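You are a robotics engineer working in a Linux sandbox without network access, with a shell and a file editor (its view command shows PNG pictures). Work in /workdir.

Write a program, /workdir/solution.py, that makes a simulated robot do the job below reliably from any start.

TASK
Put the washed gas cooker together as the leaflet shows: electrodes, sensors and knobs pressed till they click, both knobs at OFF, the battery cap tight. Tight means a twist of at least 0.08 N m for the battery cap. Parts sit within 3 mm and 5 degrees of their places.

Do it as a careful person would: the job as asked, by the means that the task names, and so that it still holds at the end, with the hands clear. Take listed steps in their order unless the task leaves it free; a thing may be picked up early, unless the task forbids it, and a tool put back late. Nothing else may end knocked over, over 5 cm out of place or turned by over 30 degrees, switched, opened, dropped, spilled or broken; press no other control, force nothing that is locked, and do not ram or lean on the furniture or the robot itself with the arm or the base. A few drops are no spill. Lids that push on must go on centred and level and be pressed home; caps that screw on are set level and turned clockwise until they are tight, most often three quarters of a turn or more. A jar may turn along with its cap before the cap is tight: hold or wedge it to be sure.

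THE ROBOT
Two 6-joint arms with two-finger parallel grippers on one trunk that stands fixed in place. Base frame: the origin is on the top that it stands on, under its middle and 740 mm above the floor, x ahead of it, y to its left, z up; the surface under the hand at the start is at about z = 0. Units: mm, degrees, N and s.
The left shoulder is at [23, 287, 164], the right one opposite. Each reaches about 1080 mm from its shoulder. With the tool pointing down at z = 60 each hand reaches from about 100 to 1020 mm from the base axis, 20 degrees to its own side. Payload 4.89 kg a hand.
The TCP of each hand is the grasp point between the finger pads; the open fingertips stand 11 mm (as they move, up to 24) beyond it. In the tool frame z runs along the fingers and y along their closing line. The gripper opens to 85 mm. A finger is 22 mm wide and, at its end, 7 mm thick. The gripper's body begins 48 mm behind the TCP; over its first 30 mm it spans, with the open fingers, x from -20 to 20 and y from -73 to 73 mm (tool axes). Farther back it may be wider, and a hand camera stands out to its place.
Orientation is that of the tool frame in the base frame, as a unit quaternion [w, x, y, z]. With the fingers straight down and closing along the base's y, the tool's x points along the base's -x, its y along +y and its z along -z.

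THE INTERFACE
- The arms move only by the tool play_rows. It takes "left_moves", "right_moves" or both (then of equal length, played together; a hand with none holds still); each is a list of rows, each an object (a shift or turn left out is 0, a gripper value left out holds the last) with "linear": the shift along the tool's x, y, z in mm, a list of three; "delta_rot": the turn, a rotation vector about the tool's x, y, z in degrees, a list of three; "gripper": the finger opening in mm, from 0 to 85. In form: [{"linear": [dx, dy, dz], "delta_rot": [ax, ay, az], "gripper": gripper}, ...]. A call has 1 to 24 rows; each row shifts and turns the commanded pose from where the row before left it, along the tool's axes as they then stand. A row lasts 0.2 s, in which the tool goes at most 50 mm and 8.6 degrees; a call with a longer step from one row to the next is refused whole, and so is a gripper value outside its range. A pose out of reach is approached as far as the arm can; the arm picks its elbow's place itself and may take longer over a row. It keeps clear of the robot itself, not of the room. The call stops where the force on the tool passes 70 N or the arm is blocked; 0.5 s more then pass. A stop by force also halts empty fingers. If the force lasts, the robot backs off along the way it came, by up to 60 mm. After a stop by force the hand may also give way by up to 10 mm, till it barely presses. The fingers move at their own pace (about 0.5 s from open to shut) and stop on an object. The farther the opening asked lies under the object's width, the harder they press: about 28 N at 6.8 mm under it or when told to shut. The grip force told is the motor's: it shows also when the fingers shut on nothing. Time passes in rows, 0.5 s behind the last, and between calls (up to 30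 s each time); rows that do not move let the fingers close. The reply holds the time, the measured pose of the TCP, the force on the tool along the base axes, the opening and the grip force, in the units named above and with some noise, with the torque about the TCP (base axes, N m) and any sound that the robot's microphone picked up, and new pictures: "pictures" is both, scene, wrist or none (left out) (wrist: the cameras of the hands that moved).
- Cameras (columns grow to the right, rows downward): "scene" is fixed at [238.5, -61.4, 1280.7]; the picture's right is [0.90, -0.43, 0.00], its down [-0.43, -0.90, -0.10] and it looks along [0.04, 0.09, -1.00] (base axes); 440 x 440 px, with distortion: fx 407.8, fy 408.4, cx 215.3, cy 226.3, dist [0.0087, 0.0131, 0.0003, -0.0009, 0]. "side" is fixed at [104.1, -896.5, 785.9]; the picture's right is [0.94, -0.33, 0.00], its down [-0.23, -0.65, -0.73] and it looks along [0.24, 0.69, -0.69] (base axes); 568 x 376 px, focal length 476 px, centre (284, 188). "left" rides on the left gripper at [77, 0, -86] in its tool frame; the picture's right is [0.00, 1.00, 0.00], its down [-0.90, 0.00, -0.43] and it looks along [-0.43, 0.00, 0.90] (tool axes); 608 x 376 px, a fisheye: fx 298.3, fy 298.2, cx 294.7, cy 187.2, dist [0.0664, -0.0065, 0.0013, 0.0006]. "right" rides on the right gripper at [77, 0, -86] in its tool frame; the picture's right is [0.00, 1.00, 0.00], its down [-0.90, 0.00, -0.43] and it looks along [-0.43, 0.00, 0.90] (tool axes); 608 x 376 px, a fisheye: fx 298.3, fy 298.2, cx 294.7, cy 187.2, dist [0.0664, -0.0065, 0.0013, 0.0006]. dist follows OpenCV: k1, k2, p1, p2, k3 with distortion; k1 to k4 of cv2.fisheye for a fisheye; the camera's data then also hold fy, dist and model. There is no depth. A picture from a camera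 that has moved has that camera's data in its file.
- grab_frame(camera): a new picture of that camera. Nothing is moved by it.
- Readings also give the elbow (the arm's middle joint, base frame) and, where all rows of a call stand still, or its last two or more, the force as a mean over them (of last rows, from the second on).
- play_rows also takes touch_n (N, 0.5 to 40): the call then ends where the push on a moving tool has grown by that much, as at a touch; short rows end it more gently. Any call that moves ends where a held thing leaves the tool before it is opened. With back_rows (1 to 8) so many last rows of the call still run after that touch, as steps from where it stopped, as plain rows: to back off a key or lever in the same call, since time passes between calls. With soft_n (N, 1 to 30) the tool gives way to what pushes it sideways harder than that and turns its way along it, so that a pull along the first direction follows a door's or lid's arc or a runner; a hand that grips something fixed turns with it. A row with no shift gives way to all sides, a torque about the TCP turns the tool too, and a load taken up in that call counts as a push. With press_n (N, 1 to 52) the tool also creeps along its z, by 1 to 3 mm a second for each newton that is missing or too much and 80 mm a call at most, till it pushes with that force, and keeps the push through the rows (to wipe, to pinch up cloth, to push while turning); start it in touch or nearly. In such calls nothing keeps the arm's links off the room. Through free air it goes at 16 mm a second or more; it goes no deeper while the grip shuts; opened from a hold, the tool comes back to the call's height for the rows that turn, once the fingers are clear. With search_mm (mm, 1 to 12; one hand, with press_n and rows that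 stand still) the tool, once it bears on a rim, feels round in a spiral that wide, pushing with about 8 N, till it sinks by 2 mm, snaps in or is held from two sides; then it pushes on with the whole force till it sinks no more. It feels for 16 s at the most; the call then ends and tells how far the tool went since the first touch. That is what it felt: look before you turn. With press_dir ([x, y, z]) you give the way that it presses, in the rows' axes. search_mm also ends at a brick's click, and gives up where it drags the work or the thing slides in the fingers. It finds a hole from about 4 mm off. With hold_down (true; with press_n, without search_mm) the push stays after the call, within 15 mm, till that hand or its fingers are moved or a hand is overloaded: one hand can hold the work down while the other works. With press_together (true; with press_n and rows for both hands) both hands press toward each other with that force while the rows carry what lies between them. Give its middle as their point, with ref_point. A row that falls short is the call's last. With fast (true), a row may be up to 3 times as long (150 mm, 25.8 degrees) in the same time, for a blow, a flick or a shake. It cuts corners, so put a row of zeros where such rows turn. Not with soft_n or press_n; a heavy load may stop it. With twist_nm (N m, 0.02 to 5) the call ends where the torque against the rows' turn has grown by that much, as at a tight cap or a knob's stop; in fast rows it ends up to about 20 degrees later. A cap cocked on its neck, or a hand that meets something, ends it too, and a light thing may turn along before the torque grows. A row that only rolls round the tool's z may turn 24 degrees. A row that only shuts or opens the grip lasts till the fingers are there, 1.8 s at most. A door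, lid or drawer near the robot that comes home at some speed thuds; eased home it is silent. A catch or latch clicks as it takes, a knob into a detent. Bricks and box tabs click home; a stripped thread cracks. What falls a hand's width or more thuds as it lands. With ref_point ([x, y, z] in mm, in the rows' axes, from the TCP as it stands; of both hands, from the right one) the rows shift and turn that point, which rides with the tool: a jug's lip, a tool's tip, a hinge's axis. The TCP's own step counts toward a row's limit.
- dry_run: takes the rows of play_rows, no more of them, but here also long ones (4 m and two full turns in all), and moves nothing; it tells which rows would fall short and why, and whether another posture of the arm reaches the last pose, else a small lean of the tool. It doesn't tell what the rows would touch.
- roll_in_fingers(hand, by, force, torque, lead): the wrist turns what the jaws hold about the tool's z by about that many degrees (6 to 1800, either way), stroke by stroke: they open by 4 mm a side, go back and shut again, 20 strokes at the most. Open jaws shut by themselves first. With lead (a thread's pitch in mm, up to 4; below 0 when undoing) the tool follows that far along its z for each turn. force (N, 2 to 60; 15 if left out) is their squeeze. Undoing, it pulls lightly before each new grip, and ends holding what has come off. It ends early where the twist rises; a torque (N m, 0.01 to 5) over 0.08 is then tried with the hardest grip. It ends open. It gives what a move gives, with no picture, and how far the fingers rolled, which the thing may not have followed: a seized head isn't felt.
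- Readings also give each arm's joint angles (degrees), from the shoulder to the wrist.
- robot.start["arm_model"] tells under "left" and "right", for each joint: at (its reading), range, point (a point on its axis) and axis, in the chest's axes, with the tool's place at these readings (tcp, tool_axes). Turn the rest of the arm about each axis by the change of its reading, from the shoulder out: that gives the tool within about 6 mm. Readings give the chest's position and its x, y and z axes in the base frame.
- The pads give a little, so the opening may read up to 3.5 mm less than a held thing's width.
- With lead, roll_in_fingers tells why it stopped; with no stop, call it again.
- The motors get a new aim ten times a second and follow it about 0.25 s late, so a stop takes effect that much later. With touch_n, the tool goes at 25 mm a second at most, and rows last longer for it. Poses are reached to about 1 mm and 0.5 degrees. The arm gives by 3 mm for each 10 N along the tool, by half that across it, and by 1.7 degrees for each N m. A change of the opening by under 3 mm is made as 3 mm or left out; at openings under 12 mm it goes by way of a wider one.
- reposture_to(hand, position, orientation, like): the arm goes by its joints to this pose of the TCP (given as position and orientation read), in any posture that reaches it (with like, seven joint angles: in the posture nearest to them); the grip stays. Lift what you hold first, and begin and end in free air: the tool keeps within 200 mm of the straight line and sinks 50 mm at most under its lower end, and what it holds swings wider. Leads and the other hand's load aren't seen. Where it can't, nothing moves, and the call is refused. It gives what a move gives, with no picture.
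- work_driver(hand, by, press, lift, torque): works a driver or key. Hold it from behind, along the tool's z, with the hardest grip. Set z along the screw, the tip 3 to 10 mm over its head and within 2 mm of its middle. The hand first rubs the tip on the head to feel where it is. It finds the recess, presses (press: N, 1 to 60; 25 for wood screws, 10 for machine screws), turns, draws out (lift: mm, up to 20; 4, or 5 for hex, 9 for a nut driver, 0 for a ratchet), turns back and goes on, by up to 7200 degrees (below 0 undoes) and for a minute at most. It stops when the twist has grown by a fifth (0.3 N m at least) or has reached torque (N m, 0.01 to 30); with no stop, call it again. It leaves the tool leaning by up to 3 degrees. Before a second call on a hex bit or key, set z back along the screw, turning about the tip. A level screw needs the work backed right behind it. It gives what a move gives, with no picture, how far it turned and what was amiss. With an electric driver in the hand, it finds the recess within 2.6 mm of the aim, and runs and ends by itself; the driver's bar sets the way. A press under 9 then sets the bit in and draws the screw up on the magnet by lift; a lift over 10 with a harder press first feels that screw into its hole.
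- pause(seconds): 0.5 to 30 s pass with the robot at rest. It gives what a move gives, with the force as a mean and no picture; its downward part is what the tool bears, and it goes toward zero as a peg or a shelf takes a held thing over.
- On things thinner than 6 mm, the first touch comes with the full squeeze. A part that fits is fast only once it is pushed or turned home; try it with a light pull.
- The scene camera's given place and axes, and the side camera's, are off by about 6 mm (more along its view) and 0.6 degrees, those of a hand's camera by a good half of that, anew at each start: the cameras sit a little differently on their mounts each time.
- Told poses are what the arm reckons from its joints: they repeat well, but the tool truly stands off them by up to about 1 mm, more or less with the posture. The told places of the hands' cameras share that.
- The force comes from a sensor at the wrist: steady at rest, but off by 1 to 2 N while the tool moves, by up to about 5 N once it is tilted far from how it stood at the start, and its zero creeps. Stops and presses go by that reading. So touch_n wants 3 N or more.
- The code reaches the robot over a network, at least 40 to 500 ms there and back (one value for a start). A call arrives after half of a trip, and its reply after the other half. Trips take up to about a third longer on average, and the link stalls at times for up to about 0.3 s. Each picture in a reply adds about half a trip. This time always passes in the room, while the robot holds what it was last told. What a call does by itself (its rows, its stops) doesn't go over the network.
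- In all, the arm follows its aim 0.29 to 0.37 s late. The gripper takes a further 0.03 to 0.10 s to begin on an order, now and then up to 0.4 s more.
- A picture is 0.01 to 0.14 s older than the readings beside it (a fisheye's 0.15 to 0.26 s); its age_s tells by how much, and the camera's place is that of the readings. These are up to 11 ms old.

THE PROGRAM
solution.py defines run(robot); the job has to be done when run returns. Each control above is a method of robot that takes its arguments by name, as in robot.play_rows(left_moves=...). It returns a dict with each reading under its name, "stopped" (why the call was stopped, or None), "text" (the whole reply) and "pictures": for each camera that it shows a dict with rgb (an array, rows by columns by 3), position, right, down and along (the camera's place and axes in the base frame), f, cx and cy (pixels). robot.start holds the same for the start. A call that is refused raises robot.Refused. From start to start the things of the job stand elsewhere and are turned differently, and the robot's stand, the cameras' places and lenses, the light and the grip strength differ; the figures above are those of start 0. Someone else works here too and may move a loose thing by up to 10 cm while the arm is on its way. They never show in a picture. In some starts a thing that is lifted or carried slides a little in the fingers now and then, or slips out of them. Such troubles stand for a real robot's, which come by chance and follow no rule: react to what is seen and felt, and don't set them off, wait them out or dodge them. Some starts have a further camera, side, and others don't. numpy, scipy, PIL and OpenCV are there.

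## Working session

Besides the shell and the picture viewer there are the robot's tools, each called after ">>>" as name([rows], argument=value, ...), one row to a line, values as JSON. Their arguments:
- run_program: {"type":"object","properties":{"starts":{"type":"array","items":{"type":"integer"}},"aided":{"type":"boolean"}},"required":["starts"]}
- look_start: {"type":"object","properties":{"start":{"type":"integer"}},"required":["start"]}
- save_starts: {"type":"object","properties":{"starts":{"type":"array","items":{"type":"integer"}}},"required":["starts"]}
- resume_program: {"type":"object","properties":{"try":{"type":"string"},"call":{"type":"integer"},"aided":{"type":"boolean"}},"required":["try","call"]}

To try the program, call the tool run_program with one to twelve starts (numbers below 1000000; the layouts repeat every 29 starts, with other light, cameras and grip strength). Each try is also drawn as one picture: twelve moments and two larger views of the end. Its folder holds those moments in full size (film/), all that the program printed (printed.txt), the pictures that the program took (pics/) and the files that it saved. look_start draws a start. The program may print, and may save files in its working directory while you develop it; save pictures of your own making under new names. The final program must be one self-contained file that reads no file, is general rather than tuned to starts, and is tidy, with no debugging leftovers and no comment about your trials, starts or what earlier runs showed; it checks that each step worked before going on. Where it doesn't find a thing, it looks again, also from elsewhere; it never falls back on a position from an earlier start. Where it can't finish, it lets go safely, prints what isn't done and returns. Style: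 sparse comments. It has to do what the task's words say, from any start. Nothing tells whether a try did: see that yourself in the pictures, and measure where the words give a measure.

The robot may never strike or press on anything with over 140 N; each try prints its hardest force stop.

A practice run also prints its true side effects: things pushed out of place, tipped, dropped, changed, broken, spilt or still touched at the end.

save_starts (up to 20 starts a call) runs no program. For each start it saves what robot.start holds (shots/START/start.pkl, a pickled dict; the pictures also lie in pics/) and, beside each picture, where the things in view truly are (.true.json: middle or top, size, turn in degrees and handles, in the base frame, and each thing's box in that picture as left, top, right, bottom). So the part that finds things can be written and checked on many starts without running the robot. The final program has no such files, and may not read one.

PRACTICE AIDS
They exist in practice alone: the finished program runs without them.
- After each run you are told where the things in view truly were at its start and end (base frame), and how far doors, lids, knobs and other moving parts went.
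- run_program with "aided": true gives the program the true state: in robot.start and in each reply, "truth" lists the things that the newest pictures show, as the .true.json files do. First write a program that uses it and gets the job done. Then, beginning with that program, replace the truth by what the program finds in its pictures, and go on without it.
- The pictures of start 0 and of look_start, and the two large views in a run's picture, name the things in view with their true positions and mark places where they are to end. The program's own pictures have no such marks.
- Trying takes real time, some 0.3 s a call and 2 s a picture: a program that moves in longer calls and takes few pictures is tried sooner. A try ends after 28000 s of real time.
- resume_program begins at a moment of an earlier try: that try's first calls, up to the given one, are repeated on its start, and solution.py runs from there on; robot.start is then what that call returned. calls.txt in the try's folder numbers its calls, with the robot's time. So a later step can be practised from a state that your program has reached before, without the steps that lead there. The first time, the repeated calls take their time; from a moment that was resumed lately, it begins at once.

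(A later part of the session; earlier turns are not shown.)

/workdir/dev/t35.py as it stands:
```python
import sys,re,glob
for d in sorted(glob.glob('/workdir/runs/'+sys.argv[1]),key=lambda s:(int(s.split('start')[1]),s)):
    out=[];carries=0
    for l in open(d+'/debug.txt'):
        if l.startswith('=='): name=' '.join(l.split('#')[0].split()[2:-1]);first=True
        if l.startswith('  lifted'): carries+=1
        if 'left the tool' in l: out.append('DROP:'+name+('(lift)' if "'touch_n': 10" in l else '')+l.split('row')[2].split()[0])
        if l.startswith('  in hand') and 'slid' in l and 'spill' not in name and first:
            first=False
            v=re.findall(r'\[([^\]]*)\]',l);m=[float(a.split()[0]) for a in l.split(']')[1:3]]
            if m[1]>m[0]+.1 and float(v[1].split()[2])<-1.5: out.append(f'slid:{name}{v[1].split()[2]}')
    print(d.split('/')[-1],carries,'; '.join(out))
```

>>> run_program(starts=[3,4,6,12,13,16])

```text
start 3: the program ran to its end; ended at 583 s after 189 calls; force stops 0; side effects: none; picture: runs/020_start3/film.png
truly, at the start (base frame, mm): gas cooker body middle [440.0, 4.0, 43.0], turned -88.0 degrees; large spill ring middle [329.0, 339.0, 8.0], turned -142.0 degrees; large burner head middle [230.0, -309.0, 10.0], turned 61.0 degrees; large flame ring middle [325.0, 509.0, 6.0], turned 129.0 degrees; large burner cap middle [501.0, -509.0, 7.0], turned -86.0 degrees; pan support middle [537.0, 342.0, 30.0], turned -73.0 degrees; knob bezel middle [93.0, 145.0, 4.0], turned 70.0 degrees; small spill ring middle [362.0, -300.0, 8.0], turned -80.0 degrees; small burner head middle [81.0, 277.0, 10.0], turned -139.0 degrees; small flame ring middle [68.0, -260.0, 6.0], turned -154.0 degrees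; small burner cap middle [415.0, 543.0, 7.0], turned 58.0 degrees; pan support middle [617.0, -341.0, 30.0], turned -109.0 degrees; knob bezel middle [357.0, -424.0, 4.0], turned 160.0 degrees; ignition battery middle [174.0, 149.0, 25.0], turned 44.0 degrees; white spark electrode middle [118.0, 8.0, 5.0], turned 15.0 degrees; copper flame sensor middle [178.0, 19.0, 5.0], turned -97.0 degrees
truly, at the end (base frame, mm): gas cooker body middle [435.0, -2.0, 43.0], turned -89.0 degrees; large spill ring middle [330.0, 340.0, 8.0], turned 83.0 degrees; large burner head middle [230.0, -309.0, 10.0], turned 61.0 degrees; large flame ring middle [325.0, 509.0, 6.0], turned 129.0 degrees; large burner cap middle [501.0, -509.0, 7.0], turned -86.0 degrees; pan support middle [537.0, 342.0, 30.0], turned -73.0 degrees; knob bezel middle [93.0, 145.0, 4.0], turned 70.0 degrees; small spill ring middle [368.0, -340.0, 8.0], turned 56.0 degrees; small burner head middle [81.0, 277.0, 10.0], turned -139.0 degrees; small flame ring middle [68.0, -260.0, 6.0], turned -154.0 degrees; small burner cap middle [415.0, 543.0, 7.0], turned 58.0 degrees; pan support middle [617.0, -341.0, 30.0], turned -109.0 degrees; knob bezel middle [357.0, -425.0, 4.0], turned 160.0 degrees; ignition battery middle [174.0, 149.0, 25.0], turned 44.0 degrees; white spark electrode middle [118.0, 8.0, 5.0], turned 15.0 degrees; copper flame sensor middle [178.0, 19.0, 5.0], turned -97.0 degrees
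seated 0 retries 7 drops 0 0 skipped []

start 4: the program ran to its end; ended at 447 s after 162 calls; force stops 0; side effects: none; picture: runs/020_start4/film.png
truly, at the start (base frame, mm): gas cooker body middle [445.0, 8.0, 43.0], turned -89.0 degrees; large spill ring middle [337.0, 326.0, 8.0], turned -92.0 degrees; large burner head middle [386.0, -500.0, 10.0], turned 110.0 degrees; large flame ring middle [692.0, 282.0, 6.0], turned -177.0 degrees; large burner cap middle [601.0, -515.0, 7.0], turned -72.0 degrees; pan support middle [532.0, 442.0, 30.0], turned 75.0 degrees; knob bezel middle [202.0, 420.0, 4.0], turned -119.0 degrees; small spill ring middle [354.0, -343.0, 8.0], turned -9.0 degrees; small burner head middle [120.0, 264.0, 10.0], turned 124.0 degrees; small flame ring middle [190.0, -435.0, 6.0], turned -143.0 degrees; small burner cap middle [363.0, 440.0, 7.0], turned 167.0 degrees; pan support middle [586.0, -344.0, 30.0], turned -160.0 degrees; knob bezel middle [90.0, -255.0, 4.0], turned -110.0 degrees; ignition battery middle [185.0, -149.0, 25.0], turned 68.0 degrees; white spark electrode middle [212.0, 111.0, 5.0], turned -149.0 degrees; copper flame sensor middle [227.0, -169.0, 5.0], turned -21.0 degrees
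truly, at the end (base frame, mm): gas cooker body middle [444.0, 7.0, 43.0], turned -89.0 degrees; large spill ring middle [327.0, 349.0, 8.0], turned 135.0 degrees; large burner head middle [386.0, -500.0, 10.0], turned 110.0 degrees; large flame ring middle [692.0, 282.0, 6.0], turned -177.0 degrees; large burner cap middle [601.0, -515.0, 7.0], turned -72.0 degrees; pan support middle [532.0, 442.0, 30.0], turned 75.0 degrees; knob bezel middle [202.0, 420.0, 4.0], turned -119.0 degrees; small spill ring middle [372.0, -310.0, 8.0], turned 65.0 degrees; small burner head middle [120.0, 264.0, 10.0], turned 124.0 degrees; small flame ring middle [190.0, -435.0, 6.0], turned -143.0 degrees; small burner cap middle [363.0, 440.0, 7.0], turned 167.0 degrees; pan support middle [586.0, -344.0, 30.0], turned -160.0 degrees; knob bezel middle [90.0, -255.0, 4.0], turned -110.0 degrees; ignition battery middle [185.0, -149.0, 25.0], turned 68.0 degrees; white spark electrode middle [212.0, 111.0, 5.0], turned -149.0 degrees; copper flame sensor middle [227.0, -169.0, 5.0], turned -21.0 degrees
seated 0 retries 6 drops 0 0 skipped []

start 6: the program ran to its end; ended at 585 s after 182 calls; force stops 0; side effects: none; picture: runs/020_start6/film.png
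truly, at the start (base frame, mm): gas cooker body middle [446.0, -100.0, 43.0], turned -90.0 degrees; large spill ring middle [117.0, 145.0, 8.0], turned -111.0 degrees; large burner head middle [420.0, -678.0, 10.0], turned -2.0 degrees; large flame ring middle [448.0, 415.0, 6.0], turned -70.0 degrees; large burner cap middle [428.0, -580.0, 7.0], turned 72.0 degrees; pan support middle [568.0, 251.0, 30.0], turned -115.0 degrees; knob bezel middle [290.0, 253.0, 4.0], turned 117.0 degrees; small spill ring middle [235.0, -484.0, 8.0], turned 140.0 degrees; small burner head middle [161.0, 313.0, 10.0], turned 75.0 degrees; small flame ring middle [133.0, -619.0, 6.0], turned -7.0 degrees; small burner cap middle [416.0, 202.0, 7.0], turned 93.0 degrees; pan support middle [615.0, -470.0, 30.0], turned 158.0 degrees; knob bezel middle [393.0, -467.0, 4.0], turned 166.0 degrees; ignition battery middle [192.0, -146.0, 25.0], turned 174.0 degrees; white spark electrode middle [109.0, -68.0, 5.0], turned -65.0 degrees; copper flame sensor middle [95.0, -135.0, 5.0], turned 144.0 degrees
truly, at the end (base frame, mm): gas cooker body middle [445.0, -101.0, 43.0], turned -90.0 degrees; large spill ring middle [329.0, 321.0, 8.0], turned 47.0 degrees; large burner head middle [420.0, -678.0, 10.0], turned -2.0 degrees; large flame ring middle [448.0, 415.0, 6.0], turned -70.0 degrees; large burner cap middle [428.0, -580.0, 7.0], turned 72.0 degrees; pan support middle [568.0, 251.0, 30.0], turned -115.0 degrees; knob bezel middle [286.0, 244.0, 4.0], turned 122.0 degrees; small spill ring middle [288.0, -583.0, 8.0], turned -129.0 degrees; small burner head middle [161.0, 313.0, 10.0], turned 75.0 degrees; small flame ring middle [133.0, -619.0, 6.0], turned -7.0 degrees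; small burner cap middle [416.0, 202.0, 7.0], turned 93.0 degrees; pan support middle [615.0, -470.0, 30.0], turned 158.0 degrees; knob bezel middle [393.0, -467.0, 4.0], turned 166.0 degrees; ignition battery middle [192.0, -146.0, 25.0], turned 174.0 degrees; white spark electrode middle [109.0, -68.0, 5.0], turned -65.0 degrees; copper flame sensor middle [95.0, -135.0, 5.0], turned 144.0 degrees
seated 0 retries 7 drops 1 0 skipped []

start 12: the program ran to its end; ended at 565 s after 174 calls; force stops 0; side effects: none; picture: runs/020_start12/film.png
truly, at the start (base frame, mm): gas cooker body middle [446.0, 0.0, 43.0], turned -90.0 degrees; large spill ring middle [342.0, 323.0, 8.0], turned -94.0 degrees; large burner head middle [202.0, -373.0, 10.0], turned -62.0 degrees; large flame ring middle [275.0, 481.0, 6.0], turned -155.0 degrees; large burner cap middle [528.0, -455.0, 7.0], turned -156.0 degrees; pan support middle [558.0, 347.0, 30.0], turned 25.0 degrees; knob bezel middle [169.0, 234.0, 4.0], turned 105.0 degrees; small spill ring middle [327.0, -299.0, 8.0], turned -89.0 degrees; small burner head middle [190.0, 317.0, 10.0], turned -122.0 degrees; small flame ring middle [409.0, -491.0, 6.0], turned 42.0 degrees; small burner cap middle [374.0, 490.0, 7.0], turned 2.0 degrees; pan support middle [505.0, -316.0, 30.0], turned 91.0 degrees; knob bezel middle [370.0, -413.0, 4.0], turned 83.0 degrees; ignition battery middle [218.0, -134.0, 25.0], turned 24.0 degrees; white spark electrode middle [153.0, 54.0, 5.0], turned 120.0 degrees; copper flame sensor middle [111.0, 64.0, 5.0], turned 117.0 degrees
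truly, at the end (base frame, mm): gas cooker body middle [446.0, 0.0, 43.0], turned -90.0 degrees; large spill ring middle [373.0, 400.0, 8.0], turned 170.0 degrees; large burner head middle [202.0, -373.0, 10.0], turned -62.0 degrees; large flame ring middle [275.0, 481.0, 6.0], turned -155.0 degrees; large burner cap middle [528.0, -455.0, 7.0], turned -156.0 degrees; pan support middle [558.0, 347.0, 30.0], turned 25.0 degrees; knob bezel middle [169.0, 234.0, 4.0], turned 105.0 degrees; small spill ring middle [330.0, -340.0, 8.0], turned 98.0 degrees; small burner head middle [190.0, 317.0, 10.0], turned -122.0 degrees; small flame ring middle [409.0, -491.0, 6.0], turned 42.0 degrees; small burner cap middle [374.0, 490.0, 7.0], turned 2.0 degrees; pan support middle [505.0, -316.0, 30.0], turned 91.0 degrees; knob bezel middle [370.0, -413.0, 4.0], turned 83.0 degrees; ignition battery middle [218.0, -134.0, 25.0], turned 24.0 degrees; white spark electrode middle [153.0, 54.0, 5.0], turned 120.0 degrees; copper flame sensor middle [111.0, 64.0, 5.0], turned 117.0 degrees
seated 0 retries 7 drops 1 0 skipped []

start 13: the program ran to its end; ended at 1195 s after 329 calls; force stops 0; side effects: none; picture: runs/020_start13/film.png
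truly, at the start (base frame, mm): gas cooker body middle [456.0, 186.0, 43.0], turned -91.0 degrees; large spill ring middle [350.0, 517.0, 8.0], turned -96.0 degrees; large burner head middle [233.0, -108.0, 10.0], turned 121.0 degrees; large flame ring middle [218.0, 728.0, 6.0], turned -173.0 degrees; large burner cap middle [382.0, -110.0, 7.0], turned -77.0 degrees; pan support middle [577.0, 537.0, 30.0], turned -18.0 degrees; knob bezel middle [54.0, 543.0, 4.0], turned 77.0 degrees; small spill ring middle [110.0, -189.0, 8.0], turned -80.0 degrees; small burner head middle [237.0, 533.0, 10.0], turned -94.0 degrees; small flame ring middle [483.0, -297.0, 6.0], turned -125.0 degrees; small burner cap middle [344.0, 655.0, 7.0], turned -71.0 degrees; pan support middle [522.0, -151.0, 30.0], turned 6.0 degrees; knob bezel middle [232.0, -219.0, 4.0], turned -55.0 degrees; ignition battery middle [149.0, 243.0, 25.0], turned -37.0 degrees; white spark electrode middle [246.0, 265.0, 4.0], turned -175.0 degrees; copper flame sensor middle [172.0, 141.0, 5.0], turned -145.0 degrees
truly, at the end (base frame, mm): gas cooker body middle [456.0, 186.0, 43.0], turned -91.0 degrees; large spill ring middle [380.0, 573.0, 8.0], turned -154.0 degrees; large burner head middle [233.0, -108.0, 10.0], turned 121.0 degrees; large flame ring middle [218.0, 728.0, 6.0], turned -173.0 degrees; large burner cap middle [382.0, -110.0, 7.0], turned -77.0 degrees; pan support middle [577.0, 537.0, 30.0], turned -18.0 degrees; small spill ring middle [352.0, -274.0, 8.0], turned -13.0 degrees; small burner head middle [237.0, 533.0, 10.0], turned -94.0 degrees; small flame ring middle [483.0, -297.0, 6.0], turned -125.0 degrees; small burner cap middle [344.0, 655.0, 7.0], turned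 -71.0 degrees; pan support middle [522.0, -151.0, 30.0], turned 6.0 degrees; knob bezel middle [232.0, -219.0, 4.0], turned -55.0 degrees; ignition battery middle [149.0, 243.0, 25.0], turned -37.0 degrees; white spark electrode middle [508.0, 104.0, 87.0], turned 70.0 degrees; copper flame sensor middle [172.0, 141.0, 5.0], turned -145.0 degrees; gas knob middle [170.0, 88.0, 12.0], turned 35.0 degrees
seated 2 retries 22 drops 3 0 skipped []

start 16: the program ran to its end; ended at 524 s after 177 calls; force stops 0; side effects: none; picture: runs/020_start16/film.png
truly, at the start (base frame, mm): gas cooker body middle [460.0, 1.0, 43.0], turned -89.0 degrees; large spill ring middle [413.0, 338.0, 8.0], turned -67.0 degrees; large burner head middle [192.0, -367.0, 10.0], turned -124.0 degrees; large flame ring middle [153.0, 532.0, 6.0], turned 141.0 degrees; large burner cap middle [444.0, -506.0, 7.0], turned 175.0 degrees; pan support middle [610.0, 325.0, 30.0], turned 12.0 degrees; knob bezel middle [221.0, 351.0, 4.0], turned 14.0 degrees; small spill ring middle [398.0, -349.0, 8.0], turned -90.0 degrees; small burner head middle [132.0, 230.0, 10.0], turned -127.0 degrees; small flame ring middle [361.0, -486.0, 6.0], turned -63.0 degrees; small burner cap middle [567.0, 487.0, 7.0], turned 82.0 degrees; pan support middle [571.0, -345.0, 30.0], turned -21.0 degrees; knob bezel middle [166.0, -61.0, 4.0], turned -158.0 degrees; ignition battery middle [288.0, 50.0, 25.0], turned 121.0 degrees; white spark electrode middle [214.0, 84.0, 5.0], turned 110.0 degrees; copper flame sensor middle [177.0, -14.0, 4.0], turned -58.0 degrees
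truly, at the end (base frame, mm): gas cooker body middle [459.0, 1.0, 43.0], turned -89.0 degrees; large spill ring middle [467.0, 281.0, 8.0], turned 27.0 degrees; large burner head middle [192.0, -367.0, 10.0], turned -124.0 degrees; large flame ring middle [153.0, 532.0, 6.0], turned 141.0 degrees; large burner cap middle [444.0, -506.0, 7.0], turned 175.0 degrees; pan support middle [610.0, 325.0, 30.0], turned 12.0 degrees; knob bezel middle [221.0, 351.0, 4.0], turned 14.0 degrees; small spill ring middle [369.0, -318.0, 8.0], turned 18.0 degrees; small burner head middle [132.0, 230.0, 10.0], turned -127.0 degrees; small flame ring middle [361.0, -486.0, 6.0], turned -63.0 degrees; small burner cap middle [567.0, 487.0, 7.0], turned 82.0 degrees; pan support middle [571.0, -345.0, 30.0], turned -21.0 degrees; knob bezel middle [166.0, -61.0, 4.0], turned -158.0 degrees; ignition battery middle [288.0, 50.0, 25.0], turned 121.0 degrees; white spark electrode middle [214.0, 84.0, 5.0], turned 110.0 degrees; copper flame sensor middle [177.0, -14.0, 4.0], turned -58.0 degrees
seated 0 retries 7 drops 1 0 skipped []
```

```bash
cd /workdir; python3 dev/t35.py '020_start*'; grep -h "hang\|seated\|pressed\|searched\|COOKER" runs/020_start{3,4,6,12,16}/debug.txt | cut -c1-90 | awk '{printf "%s%s", $0, (/seated/?"\n":" |")}' | sed 's/  */ /g' | cut -c1-260
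```

```text
020_start3 12 
020_start4 12 
020_start6 13 DROP:battery cap5
020_start12 13 DROP:battery cap(lift)11
020_start13 19 DROP:small spill ring(lift)5; DROP:small spill ring8; DROP:battery cap4
020_start16 12 DROP:battery cap7
 hang [-0. -0.5 0.6 -0.1 -0.3 0.1] 0.69 5.5 | #43 play_rows {'touch_n': 4} stopped in row 13 (right hand): the force on the tool chan | pressed [ 0.2 0.7 -1. ] [-2.5 -1.2 4.5] 5.5 False | seated [0.3 1.3 0.9] [1. 0.8 0. ] 0.63 0.92
 #51 play_rows {'touch_n': 10} stopped in row 8 (right hand): the force on the tool chan | #54 play_rows {'touch_n': 3} stopped in row 9 (right hand): the force on the tool chang | hang [-0. -0.5 0.9 -2.6 -0.4 -0.4] 0.65 6.0 | #64 play_rows {'touch_n': 4} stop
 #72 play_rows {'touch_n': 10} stopped in row 9 (right hand): the force on the tool chan | #75 play_rows {'touch_n': 3} stopped in row 5 (right hand): the force on the tool chang | hang [-0.1 -0.2 2.4 2.4 -0.8 0.3] 0.68 5.5 | #88 play_rows {'touch_n': 4} stopp
 #96 play_rows {'touch_n': 10} stopped in row 7 (right hand): the force on the tool chan | #99 play_rows {'touch_n': 3} stopped in row 9 (right hand): the force on the tool chang | #104 play_rows {'touch_n': 5} stopped in row 5 (right hand): the force on the t
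 #117 play_rows {'touch_n': 10} stopped in row 9 (right hand): the force on the tool cha | #120 play_rows {'touch_n': 3} stopped in row 5 (right hand): the force on the tool chan | hang [-0.1 -0.4 1.6 -0.6 -0.7 0.8] 0.69 5.5 | COOKER MOVED | #131 play_rows {'t
 #139 play_rows {'touch_n': 10} stopped in row 7 (right hand): the force on the tool cha | #142 play_rows {'touch_n': 3} stopped in row 9 (right hand): the force on the tool chan | #147 play_rows {'touch_n': 5} stopped in row 5 (right hand): the force on the t
 #183 play_rows {'touch_n': 10} stopped in row 7 (right hand): the force on the tool cha | #186 play_rows {'touch_n': 3} stopped in row 9 (right hand): the force on the tool chan | hang [ 0. -0.4 1.7 3. 0.3 -0.3] 0.67 6.0 | #40 play_rows {'touch_n': 4} stopped
 #48 play_rows {'touch_n': 10} stopped in row 7 (right hand): the force on the tool chan | #51 play_rows {'touch_n': 3} stopped in row 8 (right hand): the force on the tool chang | hang [ 0. -0.6 2.1 -0.1 -0.1 -0.5] 0.66 6.0 | #61 play_rows {'touch_n': 4} stop
 #69 play_rows {'touch_n': 10} stopped in row 6 (right hand): the force on the tool chan | #72 play_rows {'touch_n': 3} stopped in row 9 (right hand): the force on the tool chang | hang [-0. -0.4 0.1 3. 0. -0.1] 0.64 6.0 | #83 play_rows {'touch_n': 4} stopped 
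 #91 play_rows {'touch_n': 10} stopped in row 8 (right hand): the force on the tool chan | #94 play_rows {'touch_n': 3} stopped in row 7 (right hand): the force on the tool chang | hang [ 0. -0.5 1.4 0.7 0.9 -0.2] 0.67 6.0 | #104 play_rows {'touch_n': 4} stopp
 #112 play_rows {'touch_n': 10} stopped in row 7 (right hand): the force on the tool cha | #115 play_rows {'touch_n': 3} stopped in row 8 (right hand): the force on the tool chan | hang [ 0. -0.4 1. 3.2 0.6 -0.1] 0.68 6.0 | #126 play_rows {'touch_n': 4} stoppe
 #134 play_rows {'touch_n': 10} stopped in row 7 (right hand): the force on the tool cha | #137 play_rows {'touch_n': 3} stopped in row 7 (right hand): the force on the tool chan | hang [ 0. -0.6 1. 0.5 -0.1 -0.5] 0.67 6.0 | #148 play_rows {'touch_n': 4} stopp
 #156 play_rows {'touch_n': 10} stopped in row 6 (right hand): the force on the tool cha | #159 play_rows {'touch_n': 3} stopped in row 7 (right hand): the force on the tool chan | hang [-0. -0.1 3.9 5.3 -0.7 -0. ] 0.65 5.6 | #42 play_rows {'touch_n': 4} stopp
 #50 play_rows {'touch_n': 10} stopped in row 8 (right hand): the force on the tool chan | #53 play_rows {'touch_n': 3} stopped in row 8 (right hand): the force on the tool chang | hang [ 0. -0.3 2.9 -1.8 0.3 -0.3] 0.67 6.5 | #64 play_rows {'touch_n': 4} stopp
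 #72 play_rows {'touch_n': 10} stopped in row 6 (right hand): the force on the tool chan | #76 play_rows {'touch_n': 3} stopped in row 9 (right hand): the force on the tool chang | hang [ 0. -0.5 -2.8 0.6 3.1 0.3] 0.6 6.5 | #88 play_rows {'touch_n': 4} stopped
 #96 play_rows {'touch_n': 10} stopped in row 7 (right hand): the force on the tool chan | #108 play_rows {'touch_n': 10} stopped in row 7 (right hand): the force on the tool cha | #111 play_rows {'touch_n': 3} stopped in row 5 (right hand): the force on the t
 #130 play_rows {'touch_n': 10} stopped in row 8 (right hand): the force on the tool cha | #134 play_rows {'touch_n': 3} stopped in row 8 (right hand): the force on the tool chan | hang [ 0. -0.6 -1.4 0.5 1.5 0.3] 0.67 6.5 | #145 play_rows {'touch_n': 4} stopp
 #153 play_rows {'touch_n': 10} stopped in row 8 (right hand): the force on the tool cha | #156 play_rows {'touch_n': 3} stopped in row 9 (right hand): the force on the tool chan | hang [ 0. -0.6 1.1 -1.7 0.5 -0.4] 0.68 6.5 | #167 play_rows {'touch_n': 4} stop
 #175 play_rows {'touch_n': 10} stopped in row 8 (right hand): the force on the tool cha | #179 play_rows {'touch_n': 3} stopped in row 8 (right hand): the force on the tool chan | hang [-0. -0.5 2.5 3.9 -0.2 -0.1] 0.65 5.6 | #39 play_rows {'touch_n': 4} stopp
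 #47 play_rows {'touch_n': 10} stopped in row 9 (left hand): the force on the tool chang | #50 play_rows {'touch_n': 3} stopped in row 9 (left hand): the force on the tool change | hang [-0.1 0.8 1.4 2.3 -1. -0.2] 0.72 6.5 | #62 play_rows {'touch_n': 4} stoppe
 #73 play_rows {'touch_n': 3} stopped in row 9 (left hand): the force on the tool change | hang [ 0. -0.5 1.6 2. -0.1 -0.4] 0.64 6.0 | #83 play_rows {'touch_n': 4} stopped in row 13 (left hand): the force on the tool chang | pressed [ 0.4 0.3 -0.5] [-1.4 -0.9 
 #91 play_rows {'touch_n': 10} stopped in row 8 (left hand): the force on the tool chang | #94 play_rows {'touch_n': 3} stopped in row 8 (left hand): the force on the tool change | hang [-0. 0.5 3. -1.4 -1.5 0.4] 0.63 6.0 | #104 play_rows {'touch_n': 4} stoppe
 #120 play_rows {'touch_n': 5} stopped in row 5 (left hand): the force on the tool chang | #125 play_rows {'touch_n': 3} stopped in row 8 (left hand): the force on the tool chang | hang [ 0. -0.5 1.8 2. -0.2 -0.4] 0.64 6.0 | #137 play_rows {'touch_n': 4} stopp
 #145 play_rows {'touch_n': 10} stopped in row 7 (left hand): the force on the tool chan | #148 play_rows {'touch_n': 3} stopped in row 8 (left hand): the force on the tool chang | hang [-0. 0.7 2.5 1.4 -0.5 0.1] 0.69 6.0 | #159 play_rows {'touch_n': 4} stoppe
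 #170 play_rows {'touch_n': 3} stopped in row 9 (left hand): the force on the tool chang | hang [-0.1 -0.1 2.7 4.3 -0.6 0.6] 0.67 5.5 | #43 play_rows {'touch_n': 4} stopped in row 13 (right hand): the force on the tool chan | pressed [-0.4 0.4 -1.1] [-2.7 0.2 
 #51 play_rows {'touch_n': 10} stopped in row 7 (right hand): the force on the tool chan | #54 play_rows {'touch_n': 3} stopped in row 9 (right hand): the force on the tool chang | hang [ 0. -0.5 0.1 0.6 0.5 -0.3] 0.72 6.0 | #64 play_rows {'touch_n': 4} stoppe
 #72 play_rows {'touch_n': 10} stopped in row 7 (right hand): the force on the tool chan | #75 play_rows {'touch_n': 3} stopped in row 8 (right hand): the force on the tool chang | hang [-0. -0.2 2.5 3.8 -0.4 0.1] 0.67 5.5 | #86 play_rows {'touch_n': 4} stoppe
 #94 play_rows {'touch_n': 10} stopped in row 8 (right hand): the force on the tool chan | #97 play_rows {'touch_n': 3} stopped in row 8 (right hand): the force on the tool chang | hang [ 0. -0.4 0. 1.1 0.7 -0.3] 0.68 6.0 | #109 play_rows {'touch_n': 4} stoppe
 #117 play_rows {'touch_n': 10} stopped in row 7 (right hand): the force on the tool cha | #120 play_rows {'touch_n': 3} stopped in row 6 (right hand): the force on the tool chan | #126 play_rows {'touch_n': 5} stopped in row 5 (right hand): the force on the t
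 #146 play_rows {'touch_n': 10} stopped in row 7 (right hand): the force on the tool cha | hang [-0. -0.4 0. 1.1 0.4 0.3] 0.67 6.0 | #163 play_rows {'touch_n': 4} stopped in row 13 (right hand): the force on the tool cha | pressed [ 0.7 0. -0.4] [-0.1 0.2 5.7]
 #171 play_rows {'touch_n': 10} stopped in row 7 (right hand): the force on the tool cha | #174 play_rows {'touch_n': 3} stopped in row 8 (right hand): the force on the tool chan |
```

```bash
cd /workdir; python3 dev/story.py 020_start13 020_start3 020_start6| cut -c1-420; grep -B2 -A6 "drag from" runs/020_start13/debug.txt | cut -c1-160 | head -40
```

```text
##### 020_start13
3 elect #59: srch <room> | srch <room> | srch <room> | srch <room> | srch <room> | Sl sd | srch <room> | srch <room> | srch <room> | srch <room> | Sl sd | Dl ok
19 cap #168: sd | 
5 ring #178: Dr DROP | ex(109,-186,7 t0 0.62) Dr pr5.7 DROP sp-0.7 <slip> | ex(486,84,69 t0 0.52)
19 cap #207: sd | 
19 cap #233: sd | 
19 cap #257: DROP | ex(493,88,73 t0 0.57) look0.4 sd | 
4 ring #279: Dl look0.14 srch | Dl ok
19 cap #295: sd | 
19 cap #317: sd | 
##### 020_start3
19 cap #46: sd | 
19 cap #67: sd | 
19 cap #91: sd | 
19 cap #112: sd | 
4 ring #122: Dr CM ok
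19 cap #134: sd | 
5 ring #144: Dr srch <the fingers met someth> | Dr pr7.1 sp7.5 pr14.4 sp7. pr10.2 sp2.4 ok
19 cap #178: sd | 
##### 020_start6
19 cap #45: sd | 
19 cap #67: sd | 
19 cap #91: DROP | ex(476,2,69 t0 0.48) sd | 
19 cap #125: sd | 
19 cap #148: sd | 
19 cap #170: sd | 
== 3 spark electrode 0 # 59 258.6
   #62 play_rows {'touch_n': 3} stopped in row 13 (left hand): the force on the tool changed by as much as was asked; the commanded pose now l 
  drag from [ 0.2 -0.1  0.3] [ 0.7 -0.7  1.3] [-4. 30. -0.] 5.685714285714286
  dragged [-2.8 29.8 -7.4] [ 0.7 -0.9  0.3]
  found spark electrode [248. 261.   4.] 94 0.52
  missing [] 2
spark electrode: there is no room to grip it
== 3 spark electrode 1 # 66 289.9
   #69 play_rows {'touch_n': 3} stopped in row 13 (left hand): the force on the tool changed by as much as was asked; the commanded pose now l 
  drag from [-0.5 -0.3  0.1] [ 0.8 -0.4  1.2] [-2. 30. -0.] 5.685714285714286
  dragged [-2.1 29.9 -7.1] [ 0.8 -1.1  0.5]
  found spark electrode [247. 266.   4.] -81 0.54
  missing [] 2
spark electrode: there is no room to grip it
== 3 spark electrode 2 # 73 320.4
   #76 play_rows {'touch_n': 3} stopped in row 13 (left hand): the force on the tool changed by as much as was asked; the commanded pose now l 
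  drag from [-0.3  0.2  0.3] [ 1.3 -0.5  0.9] [-5. 30. -0.] 5.685714285714286
  dragged [-4.7 29.9 -6.6] [ 1.2 -0.9  0.6]
  found spark electrode [248. 263.   4.] 97 0.68
  missing [] 2
spark electrode: there is no room to grip it
== 3 spark electrode 3 # 80 352.0
   #83 play_rows {'touch_n': 3} stopped in row 13 (left hand): the force on the tool changed by as much as was asked; the commanded pose now l 
  drag from [0.2 0.1 0.1] [ 0.4 -0.8  1.2] [-4. 30. -0.] 5.685714285714286
  dragged [-3.8 29.7 -7.4] [ 0.7 -0.4  0. ]
  found spark electrode [248. 264.   4.] 98 0.65
  missing [] 2
spark electrode: there is no room to grip it
== 3 spark electrode 4 # 87 382.8
   #90 play_rows {'touch_n': 3} stopped in row 13 (left hand): the force on the tool changed by as much as was asked; the commanded pose now l 
  drag from [-0.3  0.5  0.1] [ 0.7 -0.3  1.2] [-4. 30. -0.] 5.685714285714286
  dragged [-4.  29.4 -7.7] [ 0.4 -1.1  0.4]
  found spark electrode [246. 269.   4.] -78 0.66
  missing [] 2
spark electrode: there is no room to grip it
== 3 spark electrode 5 # 94 413.1
  plan shift left [184. 306.  12.] tilt 0 8.5 38 55 [ -80. -139.  -16.] 14.0 [170.  87.   0.] 0
--
== 3 spark electrode 6 # 104 443.2
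   #107 play_rows {'touch_n': 3} stopped in row 14 (left hand): the force on the tool changed by as much as was asked; the commanded pose now l 
```

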